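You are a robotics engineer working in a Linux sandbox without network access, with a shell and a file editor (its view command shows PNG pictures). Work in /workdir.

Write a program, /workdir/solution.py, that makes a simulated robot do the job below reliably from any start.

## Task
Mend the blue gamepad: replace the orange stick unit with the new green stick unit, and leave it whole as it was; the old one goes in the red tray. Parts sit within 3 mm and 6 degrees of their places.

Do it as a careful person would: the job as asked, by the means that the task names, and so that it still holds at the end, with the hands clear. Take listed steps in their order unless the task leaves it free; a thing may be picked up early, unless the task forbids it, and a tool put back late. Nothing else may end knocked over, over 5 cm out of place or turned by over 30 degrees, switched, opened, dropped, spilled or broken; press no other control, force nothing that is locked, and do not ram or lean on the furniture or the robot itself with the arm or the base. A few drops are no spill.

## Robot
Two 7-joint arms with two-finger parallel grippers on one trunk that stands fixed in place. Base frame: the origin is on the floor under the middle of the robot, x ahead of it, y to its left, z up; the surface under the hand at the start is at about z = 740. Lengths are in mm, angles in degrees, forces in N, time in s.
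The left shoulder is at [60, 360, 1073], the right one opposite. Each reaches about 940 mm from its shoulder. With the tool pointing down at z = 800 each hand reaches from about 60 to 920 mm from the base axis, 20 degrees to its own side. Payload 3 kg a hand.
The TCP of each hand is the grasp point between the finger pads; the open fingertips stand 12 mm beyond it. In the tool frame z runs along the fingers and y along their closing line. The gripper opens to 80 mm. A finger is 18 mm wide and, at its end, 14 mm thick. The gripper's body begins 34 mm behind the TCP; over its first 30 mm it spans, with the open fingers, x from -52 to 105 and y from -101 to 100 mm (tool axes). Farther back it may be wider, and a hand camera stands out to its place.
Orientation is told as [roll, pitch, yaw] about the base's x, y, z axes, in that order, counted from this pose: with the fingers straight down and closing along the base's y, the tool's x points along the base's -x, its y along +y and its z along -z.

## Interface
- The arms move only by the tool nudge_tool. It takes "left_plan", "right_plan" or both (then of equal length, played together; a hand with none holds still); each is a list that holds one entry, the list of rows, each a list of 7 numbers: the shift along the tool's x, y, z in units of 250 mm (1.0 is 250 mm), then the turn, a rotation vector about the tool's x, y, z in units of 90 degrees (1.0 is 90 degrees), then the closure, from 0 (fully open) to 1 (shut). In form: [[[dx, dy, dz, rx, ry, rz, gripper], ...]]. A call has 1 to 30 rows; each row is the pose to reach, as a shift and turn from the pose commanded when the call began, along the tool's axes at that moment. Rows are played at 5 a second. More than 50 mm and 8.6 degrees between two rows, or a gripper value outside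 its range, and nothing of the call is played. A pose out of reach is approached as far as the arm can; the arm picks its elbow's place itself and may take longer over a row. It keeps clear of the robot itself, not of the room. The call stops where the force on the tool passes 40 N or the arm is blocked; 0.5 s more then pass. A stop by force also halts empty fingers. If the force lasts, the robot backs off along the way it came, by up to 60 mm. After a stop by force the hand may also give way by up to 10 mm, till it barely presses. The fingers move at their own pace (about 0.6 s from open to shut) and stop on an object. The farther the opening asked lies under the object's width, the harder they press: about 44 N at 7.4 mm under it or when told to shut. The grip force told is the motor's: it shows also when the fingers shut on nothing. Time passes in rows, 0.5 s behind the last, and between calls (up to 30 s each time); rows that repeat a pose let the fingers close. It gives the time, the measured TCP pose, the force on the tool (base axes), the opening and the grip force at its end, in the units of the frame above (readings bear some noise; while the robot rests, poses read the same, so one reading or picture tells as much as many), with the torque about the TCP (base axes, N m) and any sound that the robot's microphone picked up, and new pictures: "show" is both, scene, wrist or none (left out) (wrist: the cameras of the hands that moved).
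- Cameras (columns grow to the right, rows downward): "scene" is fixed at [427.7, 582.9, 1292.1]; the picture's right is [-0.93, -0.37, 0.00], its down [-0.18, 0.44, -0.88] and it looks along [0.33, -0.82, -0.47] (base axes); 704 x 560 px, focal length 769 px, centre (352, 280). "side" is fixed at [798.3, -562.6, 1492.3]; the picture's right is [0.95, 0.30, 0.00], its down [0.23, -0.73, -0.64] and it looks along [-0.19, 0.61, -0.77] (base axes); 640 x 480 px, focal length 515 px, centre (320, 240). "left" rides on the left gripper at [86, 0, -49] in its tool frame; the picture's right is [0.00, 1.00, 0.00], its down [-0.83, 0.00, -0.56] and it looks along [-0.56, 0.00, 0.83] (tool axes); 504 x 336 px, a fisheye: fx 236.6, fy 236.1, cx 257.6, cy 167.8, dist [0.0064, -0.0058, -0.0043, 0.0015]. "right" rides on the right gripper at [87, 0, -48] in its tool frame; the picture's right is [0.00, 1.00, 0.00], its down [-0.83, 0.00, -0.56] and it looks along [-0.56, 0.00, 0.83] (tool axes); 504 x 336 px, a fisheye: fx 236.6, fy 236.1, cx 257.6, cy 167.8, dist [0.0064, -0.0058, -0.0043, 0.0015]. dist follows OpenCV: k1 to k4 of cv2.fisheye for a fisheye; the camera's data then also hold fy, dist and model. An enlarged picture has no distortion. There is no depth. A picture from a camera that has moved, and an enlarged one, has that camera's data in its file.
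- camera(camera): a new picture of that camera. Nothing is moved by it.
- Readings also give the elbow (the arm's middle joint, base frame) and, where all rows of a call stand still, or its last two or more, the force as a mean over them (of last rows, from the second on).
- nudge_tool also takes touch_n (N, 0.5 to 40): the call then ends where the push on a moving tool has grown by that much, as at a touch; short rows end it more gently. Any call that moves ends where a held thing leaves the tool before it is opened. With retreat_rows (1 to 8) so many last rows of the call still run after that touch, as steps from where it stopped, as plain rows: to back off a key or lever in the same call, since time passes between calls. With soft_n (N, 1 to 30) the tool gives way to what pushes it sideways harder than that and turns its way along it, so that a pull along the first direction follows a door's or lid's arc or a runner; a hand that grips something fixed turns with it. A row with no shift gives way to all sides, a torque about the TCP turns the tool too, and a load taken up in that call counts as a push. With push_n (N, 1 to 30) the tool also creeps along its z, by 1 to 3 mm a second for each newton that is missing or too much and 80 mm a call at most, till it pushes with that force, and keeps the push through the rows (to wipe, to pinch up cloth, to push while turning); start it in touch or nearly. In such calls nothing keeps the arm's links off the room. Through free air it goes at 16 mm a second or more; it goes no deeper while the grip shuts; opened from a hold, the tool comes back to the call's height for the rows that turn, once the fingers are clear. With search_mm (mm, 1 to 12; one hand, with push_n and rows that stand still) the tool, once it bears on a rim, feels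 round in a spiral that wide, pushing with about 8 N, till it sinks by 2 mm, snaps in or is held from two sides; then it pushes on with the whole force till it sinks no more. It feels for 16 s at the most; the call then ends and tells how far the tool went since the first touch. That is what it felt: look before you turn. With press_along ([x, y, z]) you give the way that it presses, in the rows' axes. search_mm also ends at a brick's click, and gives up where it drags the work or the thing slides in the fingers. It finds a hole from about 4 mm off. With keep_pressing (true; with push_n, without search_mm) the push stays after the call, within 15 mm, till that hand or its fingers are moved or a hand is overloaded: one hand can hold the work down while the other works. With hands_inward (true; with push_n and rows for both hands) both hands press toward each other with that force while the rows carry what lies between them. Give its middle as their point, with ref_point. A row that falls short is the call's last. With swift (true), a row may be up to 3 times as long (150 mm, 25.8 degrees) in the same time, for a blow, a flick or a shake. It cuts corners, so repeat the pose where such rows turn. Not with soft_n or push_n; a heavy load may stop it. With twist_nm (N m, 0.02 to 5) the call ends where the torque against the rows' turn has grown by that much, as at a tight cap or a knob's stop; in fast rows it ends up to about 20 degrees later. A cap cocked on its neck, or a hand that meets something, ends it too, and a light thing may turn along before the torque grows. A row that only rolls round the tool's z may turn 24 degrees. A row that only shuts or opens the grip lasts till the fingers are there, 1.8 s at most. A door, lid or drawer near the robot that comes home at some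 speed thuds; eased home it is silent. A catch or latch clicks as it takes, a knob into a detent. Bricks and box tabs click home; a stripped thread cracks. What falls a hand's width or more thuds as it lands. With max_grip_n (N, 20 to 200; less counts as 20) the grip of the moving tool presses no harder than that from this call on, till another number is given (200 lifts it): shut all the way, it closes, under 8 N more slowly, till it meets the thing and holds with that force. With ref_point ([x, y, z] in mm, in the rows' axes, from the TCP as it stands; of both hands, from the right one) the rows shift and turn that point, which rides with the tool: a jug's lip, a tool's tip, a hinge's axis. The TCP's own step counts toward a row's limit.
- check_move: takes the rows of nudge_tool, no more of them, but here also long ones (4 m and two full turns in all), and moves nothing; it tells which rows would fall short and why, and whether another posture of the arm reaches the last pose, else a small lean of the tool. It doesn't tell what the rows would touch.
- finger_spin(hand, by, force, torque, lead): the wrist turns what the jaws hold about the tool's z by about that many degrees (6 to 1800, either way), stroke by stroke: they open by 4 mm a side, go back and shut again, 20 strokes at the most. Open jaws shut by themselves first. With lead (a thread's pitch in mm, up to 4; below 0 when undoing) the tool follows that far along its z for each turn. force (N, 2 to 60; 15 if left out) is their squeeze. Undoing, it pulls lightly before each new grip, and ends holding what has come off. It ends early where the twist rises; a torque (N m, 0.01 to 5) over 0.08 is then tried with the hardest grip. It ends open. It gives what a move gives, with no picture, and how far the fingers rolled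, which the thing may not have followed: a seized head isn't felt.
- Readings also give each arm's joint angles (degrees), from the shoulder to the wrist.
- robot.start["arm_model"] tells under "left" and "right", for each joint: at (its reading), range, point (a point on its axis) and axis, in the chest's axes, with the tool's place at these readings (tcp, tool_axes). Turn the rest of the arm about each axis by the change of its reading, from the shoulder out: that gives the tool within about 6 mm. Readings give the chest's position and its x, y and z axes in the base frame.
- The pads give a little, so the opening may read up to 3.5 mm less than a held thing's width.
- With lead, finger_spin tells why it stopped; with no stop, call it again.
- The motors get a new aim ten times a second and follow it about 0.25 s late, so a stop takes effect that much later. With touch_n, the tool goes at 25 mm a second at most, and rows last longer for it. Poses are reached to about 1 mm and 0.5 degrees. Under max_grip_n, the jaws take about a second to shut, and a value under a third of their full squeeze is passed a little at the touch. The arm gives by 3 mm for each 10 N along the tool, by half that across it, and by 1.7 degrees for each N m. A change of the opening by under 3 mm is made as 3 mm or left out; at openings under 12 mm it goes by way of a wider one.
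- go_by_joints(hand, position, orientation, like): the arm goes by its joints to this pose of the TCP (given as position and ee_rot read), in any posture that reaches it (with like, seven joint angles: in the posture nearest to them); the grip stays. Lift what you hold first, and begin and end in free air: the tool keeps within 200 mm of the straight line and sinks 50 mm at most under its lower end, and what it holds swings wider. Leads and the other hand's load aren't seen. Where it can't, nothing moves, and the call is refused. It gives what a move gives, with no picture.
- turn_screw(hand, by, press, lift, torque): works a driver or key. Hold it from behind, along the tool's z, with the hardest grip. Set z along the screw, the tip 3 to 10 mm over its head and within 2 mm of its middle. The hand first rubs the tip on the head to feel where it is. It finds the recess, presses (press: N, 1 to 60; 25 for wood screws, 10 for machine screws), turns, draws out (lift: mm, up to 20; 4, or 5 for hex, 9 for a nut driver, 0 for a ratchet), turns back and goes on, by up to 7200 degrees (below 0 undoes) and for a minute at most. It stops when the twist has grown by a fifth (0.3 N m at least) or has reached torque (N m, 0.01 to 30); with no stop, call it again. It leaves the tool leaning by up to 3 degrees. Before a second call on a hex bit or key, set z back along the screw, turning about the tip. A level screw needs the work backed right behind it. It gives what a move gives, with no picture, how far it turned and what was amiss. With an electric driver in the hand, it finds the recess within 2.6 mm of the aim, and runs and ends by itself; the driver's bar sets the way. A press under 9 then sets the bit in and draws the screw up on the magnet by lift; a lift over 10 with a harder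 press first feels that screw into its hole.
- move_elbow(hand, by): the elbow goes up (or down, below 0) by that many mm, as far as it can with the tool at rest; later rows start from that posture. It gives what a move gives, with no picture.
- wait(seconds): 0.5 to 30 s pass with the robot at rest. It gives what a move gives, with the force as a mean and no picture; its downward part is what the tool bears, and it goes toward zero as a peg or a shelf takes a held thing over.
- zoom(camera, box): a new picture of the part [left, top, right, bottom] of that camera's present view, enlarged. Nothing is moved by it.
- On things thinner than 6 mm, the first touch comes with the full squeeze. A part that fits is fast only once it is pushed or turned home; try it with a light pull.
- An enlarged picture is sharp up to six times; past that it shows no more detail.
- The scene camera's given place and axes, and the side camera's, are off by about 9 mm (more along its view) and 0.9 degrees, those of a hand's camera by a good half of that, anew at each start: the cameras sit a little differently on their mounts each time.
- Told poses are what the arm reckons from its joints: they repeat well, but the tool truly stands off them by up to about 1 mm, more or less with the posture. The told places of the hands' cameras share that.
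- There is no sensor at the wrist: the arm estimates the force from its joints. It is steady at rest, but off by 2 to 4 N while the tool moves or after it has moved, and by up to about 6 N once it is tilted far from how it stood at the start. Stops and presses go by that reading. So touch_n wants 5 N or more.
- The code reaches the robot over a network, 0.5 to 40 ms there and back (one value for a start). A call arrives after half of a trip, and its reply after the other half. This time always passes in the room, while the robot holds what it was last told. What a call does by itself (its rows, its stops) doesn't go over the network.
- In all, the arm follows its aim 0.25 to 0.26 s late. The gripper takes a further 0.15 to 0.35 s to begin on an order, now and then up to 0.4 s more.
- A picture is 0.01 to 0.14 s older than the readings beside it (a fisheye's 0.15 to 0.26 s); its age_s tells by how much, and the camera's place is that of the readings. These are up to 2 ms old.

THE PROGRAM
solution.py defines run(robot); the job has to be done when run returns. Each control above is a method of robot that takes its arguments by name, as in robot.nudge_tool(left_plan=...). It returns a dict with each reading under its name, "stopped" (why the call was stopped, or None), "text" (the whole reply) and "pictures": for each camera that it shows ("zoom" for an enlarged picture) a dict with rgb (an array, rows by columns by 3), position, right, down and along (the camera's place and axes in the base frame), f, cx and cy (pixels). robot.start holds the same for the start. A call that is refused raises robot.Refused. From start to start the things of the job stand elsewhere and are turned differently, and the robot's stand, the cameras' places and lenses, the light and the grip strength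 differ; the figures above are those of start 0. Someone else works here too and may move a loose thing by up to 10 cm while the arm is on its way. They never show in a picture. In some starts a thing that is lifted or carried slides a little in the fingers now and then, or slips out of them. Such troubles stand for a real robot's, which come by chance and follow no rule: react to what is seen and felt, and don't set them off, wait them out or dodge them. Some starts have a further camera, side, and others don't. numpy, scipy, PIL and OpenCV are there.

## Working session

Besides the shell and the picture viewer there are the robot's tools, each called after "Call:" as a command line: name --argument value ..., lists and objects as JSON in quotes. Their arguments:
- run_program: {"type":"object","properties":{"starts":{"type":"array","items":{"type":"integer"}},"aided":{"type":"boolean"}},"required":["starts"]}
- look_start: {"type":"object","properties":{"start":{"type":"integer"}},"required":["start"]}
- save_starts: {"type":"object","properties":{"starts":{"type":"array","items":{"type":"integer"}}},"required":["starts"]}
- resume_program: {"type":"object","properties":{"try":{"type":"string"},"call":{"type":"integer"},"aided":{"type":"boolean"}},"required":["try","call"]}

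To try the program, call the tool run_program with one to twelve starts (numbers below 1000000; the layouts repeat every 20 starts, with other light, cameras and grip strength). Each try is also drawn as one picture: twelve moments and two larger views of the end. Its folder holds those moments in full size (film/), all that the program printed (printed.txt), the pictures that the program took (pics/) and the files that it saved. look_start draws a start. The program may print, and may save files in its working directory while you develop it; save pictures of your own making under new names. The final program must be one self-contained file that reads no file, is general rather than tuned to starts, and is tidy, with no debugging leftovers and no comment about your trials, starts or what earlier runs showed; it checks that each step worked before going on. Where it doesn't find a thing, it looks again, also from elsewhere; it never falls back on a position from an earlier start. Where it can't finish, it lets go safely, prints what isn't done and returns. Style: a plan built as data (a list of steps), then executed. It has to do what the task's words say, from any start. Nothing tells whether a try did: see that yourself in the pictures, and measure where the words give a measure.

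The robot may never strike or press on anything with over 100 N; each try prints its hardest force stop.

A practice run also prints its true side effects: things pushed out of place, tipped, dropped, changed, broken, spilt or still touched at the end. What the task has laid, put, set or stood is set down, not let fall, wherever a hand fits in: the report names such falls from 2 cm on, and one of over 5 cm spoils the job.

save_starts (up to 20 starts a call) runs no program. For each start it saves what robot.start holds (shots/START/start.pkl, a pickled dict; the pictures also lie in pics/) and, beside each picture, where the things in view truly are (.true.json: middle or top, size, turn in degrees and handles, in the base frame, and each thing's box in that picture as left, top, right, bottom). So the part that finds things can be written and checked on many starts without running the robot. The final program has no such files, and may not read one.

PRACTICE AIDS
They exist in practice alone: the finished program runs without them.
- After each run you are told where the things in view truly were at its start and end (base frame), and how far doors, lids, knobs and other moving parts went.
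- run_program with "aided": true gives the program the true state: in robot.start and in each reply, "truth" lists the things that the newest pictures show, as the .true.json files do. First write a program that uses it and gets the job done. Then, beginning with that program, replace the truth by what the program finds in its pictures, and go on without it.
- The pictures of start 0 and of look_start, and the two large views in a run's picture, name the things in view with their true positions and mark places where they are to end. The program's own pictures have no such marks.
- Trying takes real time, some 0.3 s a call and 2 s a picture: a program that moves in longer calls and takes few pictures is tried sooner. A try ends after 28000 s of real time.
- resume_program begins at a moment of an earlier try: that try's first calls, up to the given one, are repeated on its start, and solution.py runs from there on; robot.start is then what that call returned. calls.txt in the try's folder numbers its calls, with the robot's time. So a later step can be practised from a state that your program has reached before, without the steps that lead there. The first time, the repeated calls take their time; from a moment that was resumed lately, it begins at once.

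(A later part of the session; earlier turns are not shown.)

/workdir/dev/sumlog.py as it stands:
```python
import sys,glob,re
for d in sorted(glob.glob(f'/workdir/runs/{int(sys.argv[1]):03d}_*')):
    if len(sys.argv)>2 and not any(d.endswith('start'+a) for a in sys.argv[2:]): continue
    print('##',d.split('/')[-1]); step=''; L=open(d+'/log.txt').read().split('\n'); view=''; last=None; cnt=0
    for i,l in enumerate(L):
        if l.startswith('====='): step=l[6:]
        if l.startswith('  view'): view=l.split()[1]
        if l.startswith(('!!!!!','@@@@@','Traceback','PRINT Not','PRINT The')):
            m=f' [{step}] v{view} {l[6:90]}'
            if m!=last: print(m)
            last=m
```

Call:
run_program --starts '[2,8,18,31]' --aided true

```text
start 2: the program ran to its end; ended at 502 s after 437 calls; force stops 0; side effects: none; picture: runs/031_start2/film.png
truly, at the start (base frame, mm): green stick unit middle [759.0, 45.0, 761.0], turned -22.0 degrees; black thumb grip middle [676.0, 118.0, 787.0], turned -90.0 degrees; black thumb grip middle [676.0, 83.0, 787.0], turned -90.0 degrees; stick cover middle [679.0, 100.0, 771.0], turned -90.0 degrees; mend tray top [760.0, -95.0, 750.0], turned -90.0 degrees; red tray middle [760.0, -95.0, 757.0], turned -90.0 degrees; blue gamepad middle [671.0, 100.0, 760.0], turned -90.0 degrees; blue jack plug middle [788.0, -326.0, 746.0], turned -90.0 degrees; brown work board middle [700.0, 100.0, 762.0], turned -90.0 degrees; blue patch lead middle [653.0, -428.0, 742.0]; yellow jack plug middle [816.0, -344.0, 746.0], turned -90.0 degrees; yellow patch lead middle [679.0, -428.0, 742.0]
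truly, at the end (base frame, mm): green stick unit middle [675.0, 117.0, 772.0], turned -90.0 degrees; black thumb grip middle [675.0, 117.0, 787.0], turned -72.0 degrees; black thumb grip middle [675.0, 83.0, 787.0], turned -121.0 degrees; stick cover middle [678.0, 100.0, 771.0], turned -90.0 degrees; orange stick unit middle [758.0, -96.0, 765.0], turned -90.0 degrees; mend tray top [760.0, -95.0, 750.0], turned -90.0 degrees; blue patch lead middle [653.0, -428.0, 742.0]; yellow patch lead middle [679.0, -428.0, 742.0]; white patch lead middle [704.0, -428.0, 742.0]; red patch lead middle [731.0, -428.0, 742.0]; yellow cloth middle [649.0, 652.0, 763.0], its own corners [[647.0, 658.0, 741.0], [619.0, 557.0, 741.0], [631.0, 627.0, 800.0], [670.0, 770.0, 741.0]], 22% lying open; green patch lead middle [758.0, -428.0, 742.0]; blue jack plug middle [788.0, -530.0, 746.0], turned -90.0 degrees; blue jack plug middle [788.0, -326.0, 746.0], turned -90.0 degrees; yellow jack plug middle [816.0, -512.0, 746.0], turned -90.0 degrees; yellow jack plug middle [816.0, -344.0, 746.0], turned -90.0 degrees
The gamepad is mended.

start 8: the program ran to its end; ended at 599 s after 502 calls; force stops 0; side effects: none; picture: runs/031_start8/film.png
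truly, at the start (base frame, mm): green stick unit middle [698.0, 62.0, 761.0], turned 86.0 degrees; black thumb grip middle [626.0, 68.0, 787.0], turned -90.0 degrees; black thumb grip middle [626.0, 33.0, 787.0], turned -90.0 degrees; stick cover middle [629.0, 50.0, 771.0], turned -90.0 degrees; mend tray top [710.0, -145.0, 750.0], turned -90.0 degrees; blue gamepad middle [622.0, 50.0, 760.0], turned -90.0 degrees; brown work board middle [650.0, 50.0, 762.0], turned -90.0 degrees; red tray middle [710.0, -145.0, 757.0], turned -90.0 degrees; yellow cloth middle [599.0, 601.0, 763.0], its own corners [[598.0, 608.0, 741.0], [569.0, 507.0, 741.0], [582.0, 577.0, 800.0], [620.0, 719.0, 741.0]], 22% lying open; blue jack plug middle [738.0, -376.0, 746.0], turned -90.0 degrees; blue gamepad leaflet middle [907.0, 25.0, 873.0], turned -89.0 degrees; blue patch lead middle [603.0, -478.0, 742.0]; yellow patch lead middle [628.0, -478.0, 742.0]; white patch lead middle [654.0, -478.0, 742.0]; yellow jack plug middle [766.0, -394.0, 746.0], turned -90.0 degrees; red patch lead middle [681.0, -478.0, 742.0]
truly, at the end (base frame, mm): green stick unit middle [627.0, 66.0, 772.0], turned 90.0 degrees; green stick unit middle [626.0, 32.0, 772.0], turned -90.0 degrees; black thumb grip middle [627.0, 66.0, 787.0], turned -127.0 degrees; black thumb grip middle [626.0, 31.0, 787.0], turned 31.0 degrees; stick cover middle [630.0, 49.0, 771.0], turned -90.0 degrees; orange stick unit middle [706.0, -145.0, 765.0], turned -90.0 degrees; mend tray top [710.0, -145.0, 750.0], turned -90.0 degrees; blue patch lead middle [603.0, -478.0, 742.0]; yellow patch lead middle [628.0, -478.0, 742.0]; white patch lead middle [654.0, -478.0, 742.0]; yellow cloth middle [599.0, 601.0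, 763.0], its own corners [[598.0, 608.0, 741.0], [569.0, 507.0, 741.0], [582.0, 577.0, 800.0], [620.0, 719.0, 741.0]], 22% lying open; red patch lead middle [681.0, -478.0, 742.0]; green patch lead middle [708.0, -478.0, 742.0]; blue jack plug middle [738.0, -376.0, 746.0], turned -90.0 degrees; yellow jack plug middle [766.0, -394.0, 746.0], turned -90.0 degrees; blue jack plug middle [738.0, -580.0, 746.0], turned -90.0 degrees
The gamepad is mended.

start 18: the program ran to its end; ended at 832 s after 581 calls; force stops 0; side effects: none; picture: runs/031_start18/film.png
truly, at the start (base frame, mm): green stick unit middle [823.0, -67.0, 761.0], turned 78.0 degrees; black thumb grip middle [726.0, -32.0, 787.0], turned -90.0 degrees; black thumb grip middle [726.0, -67.0, 787.0], turned -90.0 degrees; stick cover middle [729.0, -50.0, 771.0], turned -90.0 degrees; mend tray top [810.0, -245.0, 750.0], turned -90.0 degrees; blue gamepad middle [722.0, -50.0, 760.0], turned -90.0 degrees; brown work board middle [750.0, -50.0, 762.0], turned -90.0 degrees
truly, at the end (base frame, mm): green stick unit middle [725.0, -32.0, 772.0], turned 90.0 degrees; green stick unit middle [725.0, -68.0, 772.0], turned -90.0 degrees; black thumb grip middle [725.0, -33.0, 787.0], turned -99.0 degrees; black thumb grip middle [725.0, -68.0, 787.0], turned -94.0 degrees; stick cover middle [728.0, -50.0, 771.0], turned -90.0 degrees; orange stick unit middle [807.0, -244.0, 765.0], turned -90.0 degrees; mend tray top [810.0, -245.0, 750.0], turned -90.0 degrees; yellow cloth middle [699.0, 501.0, 763.0], its own corners [[698.0, 508.0, 741.0], [669.0, 407.0, 741.0], [682.0, 477.0, 800.0], [720.0, 619.0, 741.0]], 22% lying open; blue patch lead middle [703.0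, -578.0, 742.0]; yellow patch lead middle [728.0, -578.0, 742.0]; white patch lead middle [754.0, -578.0, 742.0]; red patch lead middle [781.0, -578.0, 742.0]; green patch lead middle [808.0, -578.0, 742.0]; blue jack plug middle [838.0, -476.0, 746.0], turned -90.0 degrees
The gamepad is mended.

start 31: the program ran to its end; ended at 523 s after 493 calls; force stops 0; side effects: none; picture: runs/031_start31/film.png
truly, at the start (base frame, mm): green stick unit middle [727.0, 182.0, 761.0], turned -130.0 degrees; black thumb grip middle [676.0, 68.0, 787.0], turned -90.0 degrees; black thumb grip middle [676.0, 33.0, 787.0], turned -90.0 degrees; stick cover middle [679.0, 50.0, 771.0], turned -90.0 degrees; mend tray top [760.0, -145.0, 750.0], turned -90.0 degrees; red tray middle [760.0, -145.0, 757.0], turned -90.0 degrees; blue gamepad middle [672.0, 50.0, 760.0], turned -90.0 degrees; brown work board middle [700.0, 50.0, 762.0], turned -90.0 degrees; blue jack plug middle [788.0, -376.0, 746.0], turned -90.0 degrees; yellow cloth middle [649.0, 602.0, 763.0], its own corners [[647.0, 608.0, 741.0], [619.0, 507.0, 741.0], [631.0, 577.0, 800.0], [670.0, 720.0, 741.0]], 22% lying open; blue patch lead middle [654.0, -478.0, 742.0]; yellow patch lead middle [679.0, -478.0, 742.0]; yellow jack plug middle [816.0, -394.0, 746.0], turned -90.0 degrees; white patch lead middle [704.0, -478.0, 742.0]; red patch lead middle [731.0, -478.0, 742.0]; green patch lead middle [758.0, -478.0, 742.0]
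truly, at the end (base frame, mm): green stick unit middle [676.0, 66.0, 772.0], turned -90.0 degrees; black thumb grip middle [676.0, 66.0, 787.0], turned -123.0 degrees; black thumb grip middle [676.0, 32.0, 787.0], turned -90.0 degrees; stick cover middle [678.0, 49.0, 771.0], turned -90.0 degrees; orange stick unit middle [756.0, -144.0, 765.0], turned -89.0 degrees; mend tray top [760.0, -145.0, 750.0], turned -90.0 degrees; blue patch lead middle [654.0, -478.0, 742.0]; yellow patch lead middle [679.0, -478.0, 742.0]; yellow cloth middle [649.0, 602.0, 763.0], its own corners [[647.0, 608.0, 741.0], [619.0, 507.0, 741.0], [631.0, 577.0, 800.0], [670.0, 720.0, 741.0]], 22% lying open; white patch lead middle [704.0, -478.0, 742.0]; red patch lead middle [731.0, -478.0, 742.0]; green patch lead middle [758.0, -478.0, 742.0]; blue jack plug middle [788.0, -376.0, 746.0], turned -90.0 degrees; yellow jack plug middle [816.0, -394.0, 746.0], turned -90.0 degrees; blue jack plug middle [788.0, -580.0, 746.0], turned -90.0 degrees; yellow jack plug middle [816.0, -562.0, 746.0], turned -90.0 degrees
The gamepad is mended.
```

```bash
cd /workdir && ls -la && cat build.sh && wc -l src/* && python3 dev/sumlog.py 31 | head -80
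```

```text
total 116
drwxr-xr-x  9 agent agent  4096 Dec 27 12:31 .
drwxr-xr-x 22 root  root   4096 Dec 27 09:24 ..
-rwxr-xr-x  1 agent agent   301 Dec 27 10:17 build.sh
drwxr-xr-x  2 agent agent  4096 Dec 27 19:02 dev
drwxr-xr-x  5 agent agent  4096 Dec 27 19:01 old
drwxr-xr-x  2 agent agent  4096 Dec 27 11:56 pics
drwxr-xr-x 83 agent agent  4096 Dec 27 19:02 runs
drwxr-xr-x 22 agent agent  4096 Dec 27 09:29 shots
-rw-r--r--  1 agent agent 73145 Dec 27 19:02 solution.py
drwxr-xr-x  2 agent agent  4096 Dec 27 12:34 src
drwxr-xr-x  3 agent agent  4096 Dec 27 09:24 start0
-rw-r--r--  1 agent agent   558 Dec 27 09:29 summ.py
#!/bin/bash
# usage: build.sh [test-file]   (no argument: the clean program; "dev": with logging)
cd /workdir
cat src/p*.py > solution.py
if [ -n "$1" ]; then cat dev/tail_hooks.py >> solution.py; cat dev/$1.py >> solution.py; fi
python3 -c "import ast;ast.parse(open('/workdir/solution.py').read())"
  126 src/p1_geometry.py
  242 src/p2_vision.py
   71 src/p3_shapes.py
  101 src/p4_finding.py
  107 src/p5_hand.py
   81 src/p5_parts.py
  628 src/p6_job.py
 1356 total
## 031_start18
 [new unit board] v15 shoved new unit [-137.  -29.   23.]
 [right thumb grip board] v19 shoved right thumb grip [ -24. -289.   16.]
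 [left thumb grip board] v23 shoved left thumb grip [  83. -116.   16.]
 [cover board] v27 shoved cover [-133. -165.   24.]
 [cover board] v91 the cover is nowhere to be seen
 [new unit home] v107 the new unit is no longer where it was
 [left thumb grip home] v124 the left thumb grip is no longer where it was
 [right thumb grip home] v136 the right thumb grip is no longer where it was
 [old unit tray] v148 The gamepad is mended.
## 031_start2
 [new unit board] v16 shoved new unit [-136.  -36.   23.]
 [right thumb grip board] v20 shoved right thumb grip [ -52. -292.   16.]
 [left thumb grip board] v32 shoved left thumb grip [ -39. -170.   20.]
 [cover board] v44 shoved cover [-108. -180.   24.]
 [new unit home] v52 the new unit is no longer where it was
 [cover home] v63 the cover is no longer where it was
 [old unit tray] v87 The gamepad is mended.
## 031_start31
 [new unit board] v19 shoved new unit [-130.  -12.   23.]
 [right thumb grip board] v20 the fingers did not shut on the right thumb grip
 [right thumb grip board] v25 shoved right thumb grip [  12. -167.   16.]
 [left thumb grip board] v29 shoved left thumb grip [ -36. -134.   16.]
 [cover board] v33 shoved cover [-109. -194.   24.]
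 [new unit home] v49 the new unit is no longer where it was
 [left thumb grip home] v67 the left thumb grip is no longer where it was
 [right thumb grip home] v78 the right thumb grip is no longer where it was
 [old unit tray] v92 The gamepad is mended.
## 031_start8
 [new unit board] v15 shoved new unit [-162.  -11.   23.]
 [right thumb grip board] v19 shoved right thumb grip [-113. -194.   16.]
 [left thumb grip board] v57 shoved left thumb grip [ -88. -154.   16.]
 [cover board] v61 shoved cover [-107.  -84.   23.]
 [new unit home] v69 the new unit is no longer where it was
 [cover home] v84 the cover is no longer where it was
 [left thumb grip home] v96 the left thumb grip is no longer where it was
 [old unit tray] v117 The gamepad is mended.
```

```bash
cd /workdir && cat src/p1_geometry.py src/p2_vision.py
```

```text
"""Mends the gamepad: thumb grips and cover off, orange stick unit into the tray, green one in,
cover and thumb grips back on. Things are found by fitting their outlines to the hands' pictures."""
from collections import namedtuple
from contextlib import suppress

import cv2
import numpy as np
from scipy.ndimage import map_coordinates, maximum_filter1d
from scipy.spatial import ConvexHull
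from scipy.spatial.transform import Rotation

UP = np.array([0.0, 0.0, 1.0])
DOWNWARD = np.diag([-1.0, 1.0, -1.0])


# ---------------------------------------------------------------- geometry

def turn(vector):
    """The rotation matrix of a rotation vector in degrees."""
    return Rotation.from_rotvec(np.array(vector, float), degrees=True).as_matrix()


def turn_vector(matrix):
    return Rotation.from_matrix(matrix).as_rotvec(degrees=True)


def wrap(angle, period=360.0):
    return (angle + period / 2) % period - period / 2


class Pose:
    """A place p and axes R; `pose @ x` carries a pose or points into the outer frame."""

    def __init__(self, p=(0, 0, 0), R=np.eye(3)):
        self.p, self.R = np.array(p, float), np.array(R, float)

    def __matmul__(self, other):
        if isinstance(other, Pose):
            return Pose(self.p + self.R @ other.p, self.R @ other.R)
        return self.p + np.asarray(other, float) @ self.R.T

    def inverse(self):
        return Pose(-self.R.T @ self.p, self.R.T)

    def shifted(self, by):
        return Pose(self.p + by, self.R)

    def nudged(self, step):
        """Shifted by step[:3] and turned by step[3:], both in the outer frame's axes."""
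        return Pose(self.p + step[:3], turn(step[3:]) @ self.R)

    @property
    def yaw(self):
        return np.degrees(np.arctan2(self.R[1, 0] - self.R[0, 1], self.R[0, 0] + self.R[1, 1]))

    @property
    def tilt(self):
        return np.degrees(np.arccos(np.clip(self.R[2, 2], -1, 1)))


def upright(p, yaw=0.0):
    return Pose(p, turn(yaw * UP))


def between(start, goal, pace):
    """Poses of a tool, `pace` mm apart, up to the goal; it turns by way of its downward pose."""
    first, last = (np.r_[pose.p, turn_vector(pose.R @ DOWNWARD)] for pose in (start, goal))
    count = int(max(np.linalg.norm((last - first)[:3]) / pace, np.linalg.norm((last - first)[3:]) / 7.5)) + 1
    return [Pose(step[:3], turn(step[3:]) @ DOWNWARD) for step in np.linspace(first, last, count + 1)[1:]]


class Solid:
    """A convex piece of a thing. Its outline stands out in `tint`; without one it only hides."""

    def __init__(self, points, tint=None):
        self.points, self.tint = np.array(points, float), tint
        self.planes = np.unique(ConvexHull(self.points).equations.round(6), axis=0)
        self.middle = self.points.mean(axis=0)
        self.radius = np.linalg.norm(self.points - self.middle, axis=1).max()

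    def entry(self, origins, rays, margin=0.0):
        """How far along each ray it is first met, if grown by `margin`; infinite for a miss."""
        gap = margin - (origins @ self.planes[:, :3].T + self.planes[:, 3])
        rate = rays @ self.planes[:, :3].T
        along = gap / np.where(np.abs(rate) < 1e-9, 1e-9, rate)
        near = np.where(rate <= -1e-9, along, 0).max(axis=1)
        far = np.where(rate > -1e-9, along, np.inf).min(axis=1)
        return np.where(near < far, near, np.inf)


def entries(solids, origin, rays):
    """Those of the solids that rays from a point come near, each with how far along they enter it."""
    offsets = np.array([solid.middle for solid in solids]) - origin
    passing = (offsets ** 2).sum(axis=1) - ((rays @ offsets.T) ** 2).max(axis=0, initial=0)
    return [(solid, solid.entry(origin, rays)) for solid, gap in zip(solids, passing) if gap < solid.radius ** 2]


def block(xs, ys, zs, tint=None):
    return Solid([(x, y, z) for x in xs for y in ys for z in zs], tint)


def lathed(x, y, profile, tint=None):
    """A round, upright solid from (radius, height) pairs."""
    angles = np.linspace(0, 2 * np.pi, 28, endpoint=False)
    return Solid([(x + r * np.cos(a), y + r * np.sin(a), z) for r, z in profile for a in angles], tint)


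def moved(solids, pose):
    return [Solid(pose @ solid.points, solid.tint) for solid in solids]


def headway(points, bodies, margin):
    """How high each point stands over the bodies, if those are grown by `margin`."""
    heights = np.full(len(points), np.inf)
    for body in bodies:
        inward = body.pose.inverse()
        above = inward @ (points + 500 * UP)
        down = inward.R @ -UP
        for solid in body.solids:
            offsets = solid.middle - above
            near = (offsets ** 2).sum(axis=1) - (offsets @ down) ** 2 < (solid.radius + 2 * margin) ** 2
            if near.any():
                heights[near] = np.minimum(heights[near], solid.entry(above[near], down, margin) - 500)
    return heights



# ---------------------------------------------------------------- pictures

TINTS = {
    'not blue': lambda r, g, b: np.maximum(r, g) - b,
    'warm': lambda r, g, b: r - b,
    'light': lambda r, g, b: (r + g + b) / 3,
    'dark': lambda r, g, b: -np.maximum(np.maximum(r, g), b),
    'white': lambda r, g, b: np.minimum(np.minimum(r, g), b),
    'green': lambda r, g, b: 200 * (g - np.maximum(r, b)) / (r + g + b + 40),
    'orange': lambda r, g, b: 400 * np.minimum(r - g, g - b) / (r + g + b + 40),
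}


class Camera:
    """A hand's camera: its pose on the tool, its wide lens and the gains that make grey grey."""

    def __init__(self, picture, tool):
        axes = np.array([picture['right'], picture['down'], picture['along']], float).T
        self.pose = tool.inverse() @ Pose(picture['position'], Rotation.from_matrix(axes).as_matrix())
        self.leeway = np.array([5, 5, 5, 1, 1, 1.0])
        self.wide, self.gains = picture, np.ones(3, np.float32)

    def balance(self, picture):
        pixels = np.asarray(picture['rgb'], np.float32).reshape(-1, 3)
        pixels = pixels[pixels.min(axis=1) > 25]
        level = pixels.mean(axis=1, keepdims=True)
        self.gains = 150 / np.median(level) / np.median(pixels / level, axis=0)


class View:
    """One picture, with the pose and the shape of the hand that took it."""

    def __init__(self, picture, camera, tool, hand):
        self.rgb = np.asarray(picture['rgb'], np.float32) * camera.gains
        self.camera, self.tool, self.hand = camera, tool, hand
        self.focal = np.array([picture['f'], picture.get('fy', picture['f'])], float)
        self.centre = np.array([picture['cx'], picture['cy']], float) - 0.5
        self.bend = [*picture['dist'][::-1], 1] if picture.get('model') == 'fisheye' else None
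        self.tinted = {}

    @property
    def eye(self):
        return self.tool @ self.camera.pose

    def project(self, points):
        eye = self.eye
        q = (np.asarray(points, float) - eye.p) @ eye.R
        if self.bend is None:
            return self.centre + self.focal * q[..., :2] / np.maximum(q[..., 2:], 1.0)
        radius = np.maximum(np.hypot(q[..., 0], q[..., 1]), 1e-9)
        angle = np.arctan2(radius, q[..., 2])
        scale = angle * np.polyval(self.bend, angle ** 2) / radius
        return self.centre + self.focal * q[..., :2] * scale[..., None]

    def rays(self, pixels):
        q = (np.asarray(pixels, float) - self.centre) / self.focal
        depth = np.ones_like(q[..., :1])
        if self.bend is not None:
            angle = radius = np.maximum(np.linalg.norm(q, axis=-1, keepdims=True), 1e-9)
            for _ in range(4):
                angle = radius / np.polyval(self.bend, angle ** 2)
            q, depth = q * np.sin(angle) / radius, np.cos(angle)
        rays = np.concatenate([q, depth], -1) @ self.eye.R.T
        return rays / np.linalg.norm(rays, axis=-1, keepdims=True)

    def on_level(self, pixels, z):
        rays, origin = self.rays(pixels), self.eye.p
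        return origin + rays * (z - origin[2]) / rays[..., 2:]

    def pixels_per_mm(self, point):
        return self.focal[0] / max((point - self.eye.p) @ self.eye.R[:, 2], 30.0)

    def holds(self, pixels, margin=0):
        return ((pixels >= margin) & (pixels <= np.array(self.rgb.shape[1::-1]) - 1 - margin)).all(-1)

    def sample(self, tint, pixels, blur):
        if (tint, blur) not in self.tinted:
            plain = TINTS[tint](*np.moveaxis(self.rgb, -1, 0))
            self.tinted[tint, blur] = cv2.GaussianBlur(plain, (0, 0), blur)
        return cv2.remap(self.tinted[tint, blur], pixels.astype(np.float32), None, cv2.INTER_LINEAR,
                         borderMode=cv2.BORDER_REPLICATE)

    def fall(self, tint, inner, outer, blur):
        """How much a tint falls from the inner to the outer pixels; for 'any', how the colour changes."""
        if tint == 'any':
            return np.hypot(self.fall('light', inner, outer, blur), self.fall('warm', inner, outer, blur)) * 0.7
        return self.sample(tint, inner, blur) - self.sample(tint, outer, blur)


# ---------------------------------------------------------------- fitting shapes to pictures

class Body:
    """A shape at a pose: in the base frame or, if `held`, in the tool's. A fit may shift and
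    turn it by about `leeway` (mm and degrees in that frame's axes; 0 keeps it fixed)."""

    def __init__(self, solids, pose, leeway=(0,) * 6, held=False):
        self.solids, self.pose, self.held = solids, pose, held
        self.leeway = np.array(leeway, float)
        self.match = self.seen = 0.0

    def placed(self, view):
        return view.tool @ self.pose if self.held else self.pose

    def evidence(self):
        """How much speaks for the fitted pose: a long outline on edges says more than a short one."""
        return (self.match - 0.4) * np.sqrt(self.seen)


class Outline:
    """Points on those rims of a body that a view should show, and the edges found near them."""

    def __init__(self, view, body, others=()):
        self.view, self.body = view, body
        pose = body.placed(view)
        self.scale = view.pixels_per_mm(pose.p)
        rims = [self.rim(solid, pose) for solid in body.solids if solid.tint]
        self.points, self.normals, self.tints = (np.concatenate(part) for part in zip(*rims))
        self.pixels = view.project(pose @ self.points)
        self.keep(view.holds(self.pixels, 3))
        self.keep(~self.hidden(pose, [body, view.hand, *others]))
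        self.edges, self.weights = self.pixels, np.zeros(len(self.pixels))

    def rim(self, solid, pose):
        pixels = self.view.project(pose @ solid.points)
        start = cv2.convexHull(pixels.astype(np.float32), returnPoints=False).ravel()
        end = np.roll(start, -1)
        sides = pixels[end] - pixels[start]
        lengths = np.maximum(np.linalg.norm(sides, axis=1), 1e-6)
        marks = np.r_[0, np.cumsum(lengths)]
        count = int(np.clip(marks[-1] / max(2.0, 0.8 * self.scale), 8, 240))
        at = (np.arange(count) + 0.5) * marks[-1] / count
        side = np.searchsorted(marks, at) - 1
        share = ((at - marks[side]) / lengths[side])[:, None]
        points = solid.points[start[side]] * (1 - share) + solid.points[end[side]] * share
        normals = (sides[:, ::-1] * [1, -1] / lengths[:, None])[side]
        return points, normals, np.full(count, solid.tint, 'U12')

    def keep(self, chosen):
        self.points, self.normals = self.points[chosen], self.normals[chosen]
        self.tints, self.pixels = self.tints[chosen], self.pixels[chosen]

    def hidden(self, pose, bodies):
        """Which points lie behind a solid, or in front of one of their own tint."""
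        origin = self.view.eye.p
        distance = np.linalg.norm(pose @ self.points - origin, axis=1)
        rays = self.view.rays(self.pixels + self.normals * max(1.0, 0.6 * self.scale))
        lost = np.zeros(len(rays), bool)
        for body in set(bodies):
            inward = body.placed(self.view).inverse()
            for solid, entry in entries(body.solids, inward @ origin, rays @ inward.R.T):
                lost |= (entry < distance - 1.5) | (np.isfinite(entry) & (self.tints == solid.tint))
        return lost

    def steps(self, shifts, width):
        """The fall of the tint across each point (rows) when moved by each of the shifts."""
        falls = np.zeros(shifts.shape[:2])
        for tint in set(self.tints):
            mine = self.tints == tint
            at = self.pixels[mine, None] + shifts[mine]
            across = self.normals[mine, None] * width
            falls[mine] = self.view.fall(tint, at - across, at + across, width)
        return falls

    def slide(self, slack, steps=16):
        """Moves the whole outline by up to `slack` mm to where it fits best; gives its score."""
        if len(self.pixels) < 6:
            return 0.0
        pace = max(1.0, round(max(0.5, slack / steps) * self.scale))
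        line = np.arange(-round(slack * self.scale / pace), round(slack * self.scale / pace) + 1) * pace
        shifts = np.stack(np.meshgrid(line, line), -1).reshape(-1, 2)
        falls = self.steps(np.broadcast_to(shifts, (len(self.pixels), *shifts.shape)), pace)
        scores = np.average(np.tanh(falls / 15), axis=0, weights=np.where(self.tints == 'any', 0.3, 1))
        self.pixels = self.pixels + shifts[scores.argmax()]
        return scores.max()

    def promise(self, slack):
        """A quick, rough score of how well the outline can be slid onto edges."""
        self.keep(slice(None, None, 1 + len(self.pixels) // 60))
        return self.slide(slack, 10)

    def find_edges(self, reach):
        """Looks across each point, `reach` mm either way, for a near and strong edge."""
        span = max(2.0, reach * self.scale)
        line = np.arange(-np.ceil(span * 2) - 1, np.ceil(span * 2) + 2) / 2
        falls = self.steps(self.normals[:, None] * line[:, None], 1.0)
        middle = falls[:, 1:-1]
        peaks = np.where((middle >= falls[:, :-2]) & (middle > falls[:, 2:]), np.maximum(middle, 0), 0)
        best = (peaks * np.exp(-(line[1:-1] / span) ** 2)).argmax(axis=1)
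        rows = np.arange(len(best))
        before, top, after = (falls[rows, best + k] for k in range(3))
        fine = 0.25 * (before - after) / np.minimum(before - 2 * top + after, -1e-6)
        self.edges = self.pixels + self.normals * (line[best + 1] + np.clip(fine, -0.25, 0.25))[:, None]
        self.weights = np.clip((peaks[rows, best] - 2) / 8, 0, 1)

    def misses(self):
        """How far (mm) each point stands off its edge."""
        pixels = self.view.project(self.body.placed(self.view) @ self.points)
        return ((pixels - self.edges) * self.normals).sum(axis=1) / self.scale


def settle(outlines, movers, origins, softness):
    """Robust least squares on the poses of the movers, each tied to its origin by its leeway."""
    free = [(mover, axis) for mover in movers for axis in np.flatnonzero(mover.leeway)]
    weights = np.concatenate([outline.weights for outline in outlines])
    ties = np.array([mover.leeway[axis] ** -2 for mover, axis in free])
    for _ in range(3):
        misses = np.concatenate([outline.misses() for outline in outlines])
        slopes, strain = [], []
        for mover, axis in free:
            pose, origin = mover.pose, origins[mover]
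            mover.pose = pose.nudged(np.eye(6)[axis] * 0.01)
            slopes.append((np.concatenate([outline.misses() for outline in outlines]) - misses) / 0.01)
            mover.pose = pose
            strain.append(np.r_[pose.p - origin.p, turn_vector(pose.R @ origin.R.T)][axis])
        slopes = np.array(slopes)
        trust = weights / (1 + (misses / softness) ** 2) ** 2 / 0.4 ** 2
        step = -np.linalg.solve((slopes * trust) @ slopes.T + np.diag(ties), slopes @ (trust * misses) + ties * strain)
        for (mover, axis), amount in zip(free, step):
            mover.pose = mover.pose.nudged(np.eye(6)[axis] * amount)


def fit(sights, others=(), slack=0.0, camera=None):
    """Fits bodies (and the camera's mount, if given) to pictures; sights are (view, body) pairs.
    Each body is left with `match`, the share of its outline that lies on edges, and `seen`."""
    bodies = list(dict.fromkeys(body for _, body in sights))
    movers = bodies + ([camera] if camera else [])
    origins = {mover: mover.pose for mover in movers}
    for round_number, reach in enumerate((1.6, 1.6, 1.0, 0.6)):
        outlines = [Outline(view, body, others) for view, body in sights]
        for outline in outlines:
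            if slack and round_number == 0:
                outline.slide(slack)
            outline.find_edges(reach)
        if any(mover.leeway.any() for mover in movers):
            settle(outlines, movers, origins, reach / 2 + (slack if round_number == 0 else 0))
    for body in bodies:
        hits = [(np.abs(o.misses()) < max(0.45, 0.8 / o.scale)) & (o.weights > 0.1) for o in outlines if o.body is body]
        body.seen = sum(map(len, hits))
        body.match = sum(map(np.sum, hits)) / max(body.seen, 20)
    return outlines
```

```bash
cd /workdir && cat src/p3_shapes.py src/p4_finding.py src/p5_hand.py src/p5_parts.py
```

```text
# ---------------------------------------------------------------- shapes (mm, z up from the foot)

def hand_shape(opening):
    """The black pads, the fingers and the palm, in the tool's frame."""
    inner = opening / 2 if opening > 1 else -1.57
    solids = [block((-31, 31), (-101, 101), (-100, -34))]
    for side in (-1, 1):
        solids += [
            Solid([(x, side * (inner + y), z) for y in (0, 10)
                   for x, z in ((8.66, 9.4), (8.66, -5.5), (-9, -6.0), (-9, 9))], 'dark'),
            Solid([(x, side * (inner + y), z) for x in (-9.5, 9.5)
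                   for y, z in ((8.2, -5), (16.5, -5), (25, -34), (34, -34))]),
            block((-8.5, 8.5), (side * (inner + 11), side * (inner + 15)), (-5, 9))]
        if opening > 70:
            solids.append(block((-11, 11), (side * (inner - 1.5), side * (inner + 2)), (-7, 13)))
    return Body(solids, Pose(), held=True)


def hand_points(opening):
    """Points all over that side of a hand which faces the work, in the tool's frame."""
    fingers = [(x, side * (opening / 2 + y), z) for side in (-1, 1) for x in (-9, 0, 9)
               for y, z in ((0, 12.3), (7, 12.3), (14, 12.3), (17, -5), (25, -20))]
    ribs = ((-60, -130, 50), (-52, -46, 50), (-31, -34, 101), (31, -34, 101), (63, -41, 45), (95, -48, 45),
            (105, -64, 45))
    ribs = np.concatenate([np.linspace(*pair, int(np.linalg.norm(np.subtract(*pair)[:2]) / 8) + 2)
                           for pair in zip(ribs, ribs[1:])] + [[(-31, z, 101) for z in range(-100, -34, 8)]])
    return np.array(fingers + [(x, y, z) for x, z, half in ribs for y in np.linspace(-half, half, int(half / 3))])


def unit_shape(colour):
    """A stick unit: two coloured plates on a metal case, and the stem."""
    plates = [block((-7.8, 7.8), (side * 7.65, side * 10.85), (0.15, 13.25), colour) for side in (-1, 1)]
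    return plates + [block((-8.7, 8.7), (-7.8, 7.8), (0, 13.9)), block((-8.9, 8.9), (-8, 8), (14.1, 14.2), 'any'),
                     lathed(0, 0, [(3.08, 14.2), (3.08, 27.4), (1.35, 30.9)], 'any')]


# The gamepad's origin is on the board under the cover's middle; its handles point along -x.
BUTTON = [(4.86, 26.4), (4.86, 26.8), (3.7, 28.2)]
WING = [(x, y, z) for z in (0, 25.1) for x, y in ((-22, 37), (-55, 53), (-61, 66), (-55, 78), (-35, 83), (15, 78),
                                                  (44, 63), (46, 39))]
GAMEPAD = [
    lathed(24.7, -54.5, BUTTON, 'not blue'), lathed(14.15, -65.05, BUTTON, 'not blue'),
    lathed(14.15, -43.9, BUTTON, 'not blue'),
    block((2.7, 25.4), (50.55, 58.25), (25.3, 28.15), 'not blue'),
    block((10.2, 17.9), (43.05, 65.75), (25.3, 28.15), 'not blue'),
    block((26.3, 29.6), (7.2, 15), (25.4, 25.8), 'not blue'),
    block((26.3, 29.6), (-15, -7.2), (25.4, 25.8), 'not blue'),
    block((22.3, 32), (-40, 40), (2, 25.1)), block((-22, 22), (-40, 40), (2, 14.8)),
    *(block((-22, 22), (side * 35.4, side * 45), (2, 25.1)) for side in (-1, 1)),
    *(Solid([(x, side * y, z) for x, y, z in WING]) for side in (-1, 1))]
COVER = [
    Solid([(sx * (21.95 - a), sy * (35.15 - b), z) for sx in (-1, 1) for sy in (-1, 1)
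           for a, b, z in ((0.6, 0.6, 18.35), (0, 0.6, 17.75), (0.6, 0, 17.75), (0, 0.6, 0), (0.6, 0, 0))], 'white'),
    block((12.3, 15.6), (-12.05, 12.05), (18.35, 18.45), 'orange'),
    *(lathed(-3, y, [(7.45, 18.35), (7.45, 18.45)], 'any') for y in (-17.7, 17.7))]
THUMB = [lathed(0, 0, [(10.5, 10), (10.5, 15.6), (9, 17)], 'dark'), lathed(0, 0, [(6, 0), (6, 10)], 'dark')]
COVER_SEAT = Pose([0, 0, 15.05])
SOCKETS = [Pose([-3, y, 10.5]) for y in (-17.7, 17.7)]
THUMB_SEAT = Pose([0, 0, 21.3])

# The board on the table, its handles and pegs, and a slope that keeps the hands off what stands behind it.
BENCH = [block((-130, 130), (-280, 280), (0, -6), 'warm'), block((-900, 900), (-900, 900), (-20, -6)),
         *(block((-50, 50), (side * 257, side * 273), (0, 38)) for side in (-1, 1)),
         *(block((-39, -31), (y - 4, y + 4), (0, 7.5)) for y in (-165, -225)),
         Solid([(x, y, z) for y in (-350, 350) for x, z in ((146, -6), (332, 270), (332, -6))])]
TRAY = [block((-44, 44), (-52, 52), (0, 4)),
        *(block((side * 34, side * 45), (-53, 53), (0, 22)) for side in (-1, 1)),
        *(block((-45, 45), (side * 45, side * 53), (0, 22)) for side in (-1, 1))]



# ---------------------------------------------------------------- finding things

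COLOURS = {
    'board': lambda r, g, b: (r > 1.25 * b) & (g > 1.08 * b) & (r > g) & (r < 1.6 * g) & (r > 12),
    'blue': lambda r, g, b: (b > 1.3 * r + 5) & (b > 1.1 * g),
    'red': lambda r, g, b: (r > 2.2 * g + 10) & (r > 2.2 * b) & (g < 1.5 * b + 25),
    'green': lambda r, g, b: (g > 1.15 * r + 4) & (g > 1.15 * b + 4),
    'orange': lambda r, g, b: (r > 1.7 * g + 10) & (g > 1.4 * b + 5),
    'white': lambda r, g, b: (b > 0.85 * r) & (r > 0.85 * b) & (g > 70),
    'black': lambda r, g, b: np.maximum(r, b) < 0.55 * cv2.medianBlur(
        np.maximum(r, b).clip(0, 255).astype(np.uint8), 41),
}
SIZES = {'green': (3, 45), 'orange': (3, 45), 'white': (30, 110), 'black': (13, 60)}     # of a part's patch


class Patch:
    """A patch of one colour, as it would lie on a level surface; yaw is that of its short side."""

    def __init__(self, points):
        flat = points[:, :2].astype(np.float32)
        middle, size, angle = cv2.minAreaRect(flat)
        self.pose = upright([*middle, points[0, 2]], wrap(angle + (90 if size[0] > size[1] else 0), 180))
        self.points, self.size = points, np.sort(size)

    def reaches(self, points, margin=0.0):
        return (np.abs((self.pose.inverse() @ points)[..., :2]) < self.size / 2 + margin).all(-1)


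def coloured(view, colour):
    return COLOURS[colour](*np.moveaxis(cv2.GaussianBlur(view.rgb, (0, 0), 0.7), -1, 0))


def colour_at(view, colour, points):
    pixels = view.project(points)
    return map_coordinates(coloured(view, colour).astype(np.uint8), [pixels[..., 1], pixels[..., 0]], order=0)


def spaced(points, distance):
    """The points, but for those within `distance` of an earlier one."""
    kept = []
    for point in points:
        if all(np.linalg.norm(point - other) > distance for other in kept):
            kept.append(point)
    return kept


def patches(view, colour, z, lengths, bridge=1, within=None):
    """The patches of a colour whose long side is within `lengths`; `bridge` pixels of gap are closed.
    With `within`, only what is seen against that larger patch counts."""
    mask = coloured(view, colour)
    if within:
        pixels = np.moveaxis(np.indices(mask.shape)[::-1], 0, -1)
        mask &= within.reaches(view.on_level(pixels, within.pose.p[2]), -5)
    mask = cv2.morphologyEx(mask.astype(np.uint8), cv2.MORPH_CLOSE, np.ones((bridge, bridge)))
    found = []
    for contour in cv2.findContours(mask, cv2.RETR_LIST, cv2.CHAIN_APPROX_NONE)[0]:
        pixels = contour[:, 0]
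        if len(pixels) > 3 and cv2.contourArea(contour, True) <= 0 and view.rays(pixels)[:, 2].max() < -0.15:
            found.append(Patch(view.on_level(pixels, z)))
    return [patch for patch in found if lengths[0] < patch.size[1] < lengths[1]]


def best_fit(views, solids, guesses, leeway, slack, others=(), held=False):
    """The body that fits some pictures best, starting from the likeliest of the guessed poses."""
    if len(guesses) > 4:
        guesses = sorted(guesses, key=lambda guess: -sum(
            Outline(view, Body(solids, guess, held=held), others).promise(slack) for view in views))
    bodies = []
    for guess, reach in [(guesses[0], 0)] * (len(guesses) == 1) + [(guess, slack) for guess in guesses[:4]]:
        body = Body(solids, guess, leeway, held)
        sights = [(view, body) for view in views]
        fit(sights, others, reach)
        if reach:
            fit(sights, others, 3 * (len(views) > 1))
        if len(views) > 1:
            rate(body, views, others)
        bodies.append(body)
    return max(bodies, key=Body.evidence)


def rate(body, views, others):
    """Scores a body against several pictures, each of which may be a little out of line."""
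    singles = [Body(body.solids, body.pose, (0.3, 0.3, 0.3, 0, 0, 0)) for _ in views]
    fit(list(zip(views, singles)), others, 2.5)
    body.seen = sum(single.seen for single in singles)
    body.match = sum(single.match * single.seen for single in singles) / max(body.seen, 80)


def bare_spot(view, board, wanted, room, taken):
    """The place on the board nearest to `wanted` that has `room` mm of bare board round it;
    `taken` lists further (middle, radius) circles to keep off."""
    lines = [np.arange(8 - side / 2, side / 2 - 8, 2.0) for side in board.size]
    points = board.pose @ np.stack(np.meshgrid(*lines, [0.0], indexing='ij'), -1)[:, :, 0]
    clearance = 2 * cv2.distanceTransform(cv2.medianBlur(colour_at(view, 'board', points), 3), cv2.DIST_L2, 5)
    for middle, radius in taken:
        clearance = np.minimum(clearance, np.linalg.norm((points - middle)[..., :2], axis=-1) - radius)
    cost = np.linalg.norm(points - wanted, axis=-1) + 20 * np.maximum(room - clearance, 0)
    return points.reshape(-1, 3)[np.where(board.reaches(points, -0.8 * room), cost, np.inf).argmin()]


# ---------------------------------------------------------------- the hands

GIVE = 0.45         # mm that the arm yields for each newton with which it presses down


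class Trouble(Exception):
    """A step did not work out."""


def pointing(yaw, pitch=0.0):
    """Tool axes: fingers down and turned by yaw, the wrist leaning away from the camera's side by pitch."""
    return turn(yaw * UP) @ DOWNWARD @ turn([0, pitch, 0])


def pitch_of(axis):
    """The pitch at which a hand holds an axis, given in the tool's frame, upright."""
    return np.degrees(np.arctan2(axis[0], -axis[2]))


class Hand:
    def __init__(self, robot, side):
        self.robot, self.side = robot, side
        outward = 1 if side == 'left' else -1
        self.shoulder = np.array([60, 360 * outward, 1073])
        self.rest = Pose([480, 430 * outward, 1000], DOWNWARD)
        self.read(robot.start)
        self.aim, self.width = self.pose, 80.0
        self.camera = Camera(robot.start['pictures'][side], self.pose)
        self.calibrated, self.load, self.snapped = False, None, False

    def read(self, reply):
        axes = Rotation.from_euler('xyz', reply[self.side + '_ee_rot'], degrees=True).as_matrix()
        self.pose = Pose(reply[self.side + '_position'], axes @ DOWNWARD)
        self.opening = reply[self.side + '_opening']
        self.force = np.array(reply[self.side + '_ft_force'], float)
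        self.reply = reply
        if 'snap' in reply['text'].partition('heard:')[2]:
            self.snapped = True

    @property
    def grips(self):
        """Whether the fingers press on something."""
        return self.opening > 2 and self.reply[self.side + '_finger_force'] > 1

    def plan(self, poses):
        inward = self.aim.inverse()
        rows = [np.r_[step.p / 250, turn_vector(step.R) / 90, 1 - self.width / 80].tolist()
                for step in (inward @ pose for pose in poses)]
        return {self.side + '_plan': [rows]}

    def reaches(self, pose):
        way = between(self.aim, pose, 45)
        return 'every row is in reach' in self.robot.check_move(**self.plan(way[::-3][::-1]))['text']

    def follow(self, way, dwell=1, **options):
        """Goes through the poses, one a row; tells whether it got to the last unhindered."""
        length = 30 - dwell
        for poses in (way[first:first + length] for first in range(0, len(way), length)):
            goal = poses[-1]
            self.read(self.robot.nudge_tool(**self.plan(poses + [goal] * dwell), **options))
            miss = np.r_[self.pose.p - goal.p, turn_vector(self.pose.R @ goal.R.T)]
            if self.reply['stopped'] or np.abs(miss).max() > 3 or 'push_n' in options:
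                self.aim = self.pose
                return False
            self.aim = goal.nudged(miss - 0.7 * np.clip(miss, -0.8, 0.8))
        return True

    def move(self, goal, pace=40.0, **options):
        return self.follow(between(self.aim, goal, pace), **options)

    def rise(self, height, pace=15.0):
        return self.move(self.aim.shifted(height * UP), pace)

    def push(self, force, **options):
        """Presses straight down with a force and eases off again; gives the height that it got to."""
        self.move(self.aim, dwell=12, push_n=force, press_along=list(self.pose.R.T @ -UP), **options)
        reached = self.pose.p[2]
        self.rise(GIVE * max(self.force[2] - 2, 0), pace=4)
        self.aim = self.pose
        return reached

    def set_jaws(self, width, **options):
        if width != self.width:
            self.width = width
            self.move(self.aim, dwell=3, **options)

    def view(self, picture):
        return View(picture, self.camera, self.pose, hand_shape(self.opening))

    def look_wide(self):
        self.read(self.robot.wait(seconds=0.5))
        picture = self.robot.camera(camera=self.side)['pictures'][self.side]
        if not self.calibrated:
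            self.camera.balance(picture)
        return self.view(picture)

    def look(self, point, radius):
        """An enlarged picture of what lies within `radius` mm of a point."""
        self.read(self.robot.wait(seconds=0.5))
        wide = self.view(self.camera.wide)
        size = np.array(wide.rgb.shape[1::-1])
        half = np.clip(wide.focal[0] * np.arctan2(radius, np.linalg.norm(point - wide.eye.p)), 42, 150)
        middle = np.clip(wide.project(point), half, size - half)
        box = [int(edge) for edge in np.r_[middle - half, middle + half]]
        return self.view(self.robot.zoom(camera=self.side, box=box)['pictures']['zoom'])


# ---------------------------------------------------------------- the parts

# A way to grip: the closing line in the part's frame (None: any line square to its axis),
# the part's width along it, the openings to ask for round the part and on it, and the point
# on its axis to aim at when it lies askew.
Hold = namedtuple('Hold', 'line width gap shut core')


def squared(pose, line):
    """A part's pose in the tool's frame once the pads have centred it and squared it to them."""
    across = pose.R @ line if line else np.array([0, 1, 0]) - pose.R[1, 2] * pose.R[:, 2]
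    swing = Rotation.align_vectors([[0, 1, 0]], [across * np.sign(across[1])])[0].as_matrix()
    return Pose(swing @ pose.p * [1, 0, 1], swing @ pose.R)


class Part:
    """A loose part. Its frame lies where the TCP usually grips it. Each kind of part gives:

    height   of that point above its foot
    holds    the ways to grip it, the usual one first, and `yaw`, the hand's against it in that one
    period   the degrees of yaw after which it looks the same (0: it is round)
    rests    the tilts at which it can lie on a level surface
    room     the radius of bare board that it needs
    play     how far it may shift and turn in the fingers
    lift     how high above its seat it is lined up, and `proud`, how high it may stand when let go
    press    the force that seats it after that
    """

    def __init__(self, name, shape, colours, berth):
        self.name, self.colours, self.berth = name, colours, berth
        self.solids = moved(shape, Pose([0, 0, -self.height]))
        self.points = np.concatenate([solid.points for solid in self.solids])
        low, high = self.points.min(axis=0), self.points.max(axis=0)
        self.box = np.stack(np.meshgrid(*np.linspace(low, high, 5).T), -1).reshape(-1, 3)
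        self.centre, self.top, self.radius = (low + high) / 2, high[2], np.linalg.norm(high - low) / 2
        self.pose = self.last = None        # in the base frame: where it is; where it was last known
        self.seat = self.home = None        # on the gamepad: where it is mounted; where it belongs
        self.held = self.hold = None        # in the tool's frame, while it is gripped
        self.failed_grips = []              # the tool's axes in attempts to take it that came to nothing

    def on(self, support):
        return support @ Pose([0, 0, self.height])

    def lose(self, point):
        self.pose, self.seat, self.last = None, None, point

    def lies_at(self, pose, shift, angle):
        """Whether it is within so many mm and degrees of a pose."""
        off = pose.inverse() @ self.pose
        spin = wrap(off.yaw, self.period) if self.period else 0
        return np.linalg.norm(off @ self.centre - self.centre) < shift and max(off.tilt, abs(spin)) < angle

    def attitudes(self, tilt):
        """Rotations that lay it at a tilt, in all directions."""
        flat, resting = tilt % 180 == 0, tilt in self.rests
        for heading in [0] if flat else range(0, 360, 20 if resting else 30):
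            for spin in range(0, self.period or 1, 12 if flat else 90 if resting else 45):
                yield turn(heading * UP) @ turn([0, tilt, 0]) @ turn(spin * UP)


class StickUnit(Part):
    holds = [Hold(None, 5, 18, 0, 1), Hold((0, 1, 0), 21, 33, 0, -17), Hold((1, 0, 0), 17, 29, 0, -17)]
    height, yaw = 29.5, 0
    period, rests, room, play = 180, (0, 90), 26, (2, 0.2, 2, 0, 4, 6)
    lift, proud, press = 16, 1.8, 0


class ThumbGrip(Part):
    holds = [Hold(None, 19, 36, 18.2, -3.5)]
    height, yaw = 16.5, 90
    period, rests, room, play = 0, (0, 66, 90, 180), 30, (1, 0.2, 0.3, 0, 3, 0)
    lift, proud, press = 16, 6, 8


class Cover(Part):
    holds = [Hold((1, 0, 0), 43, 58, 0, -11), Hold((0, 1, 0), 69.5, 80, 0, -11)]
    height, yaw = 24.0, 90
    period, rests, room, play = 360, (0, 90, 180), 48, (3, 0.2, 2, 0.3, 5, 0.5)
    lift, proud, press = 36, 3, 26
```

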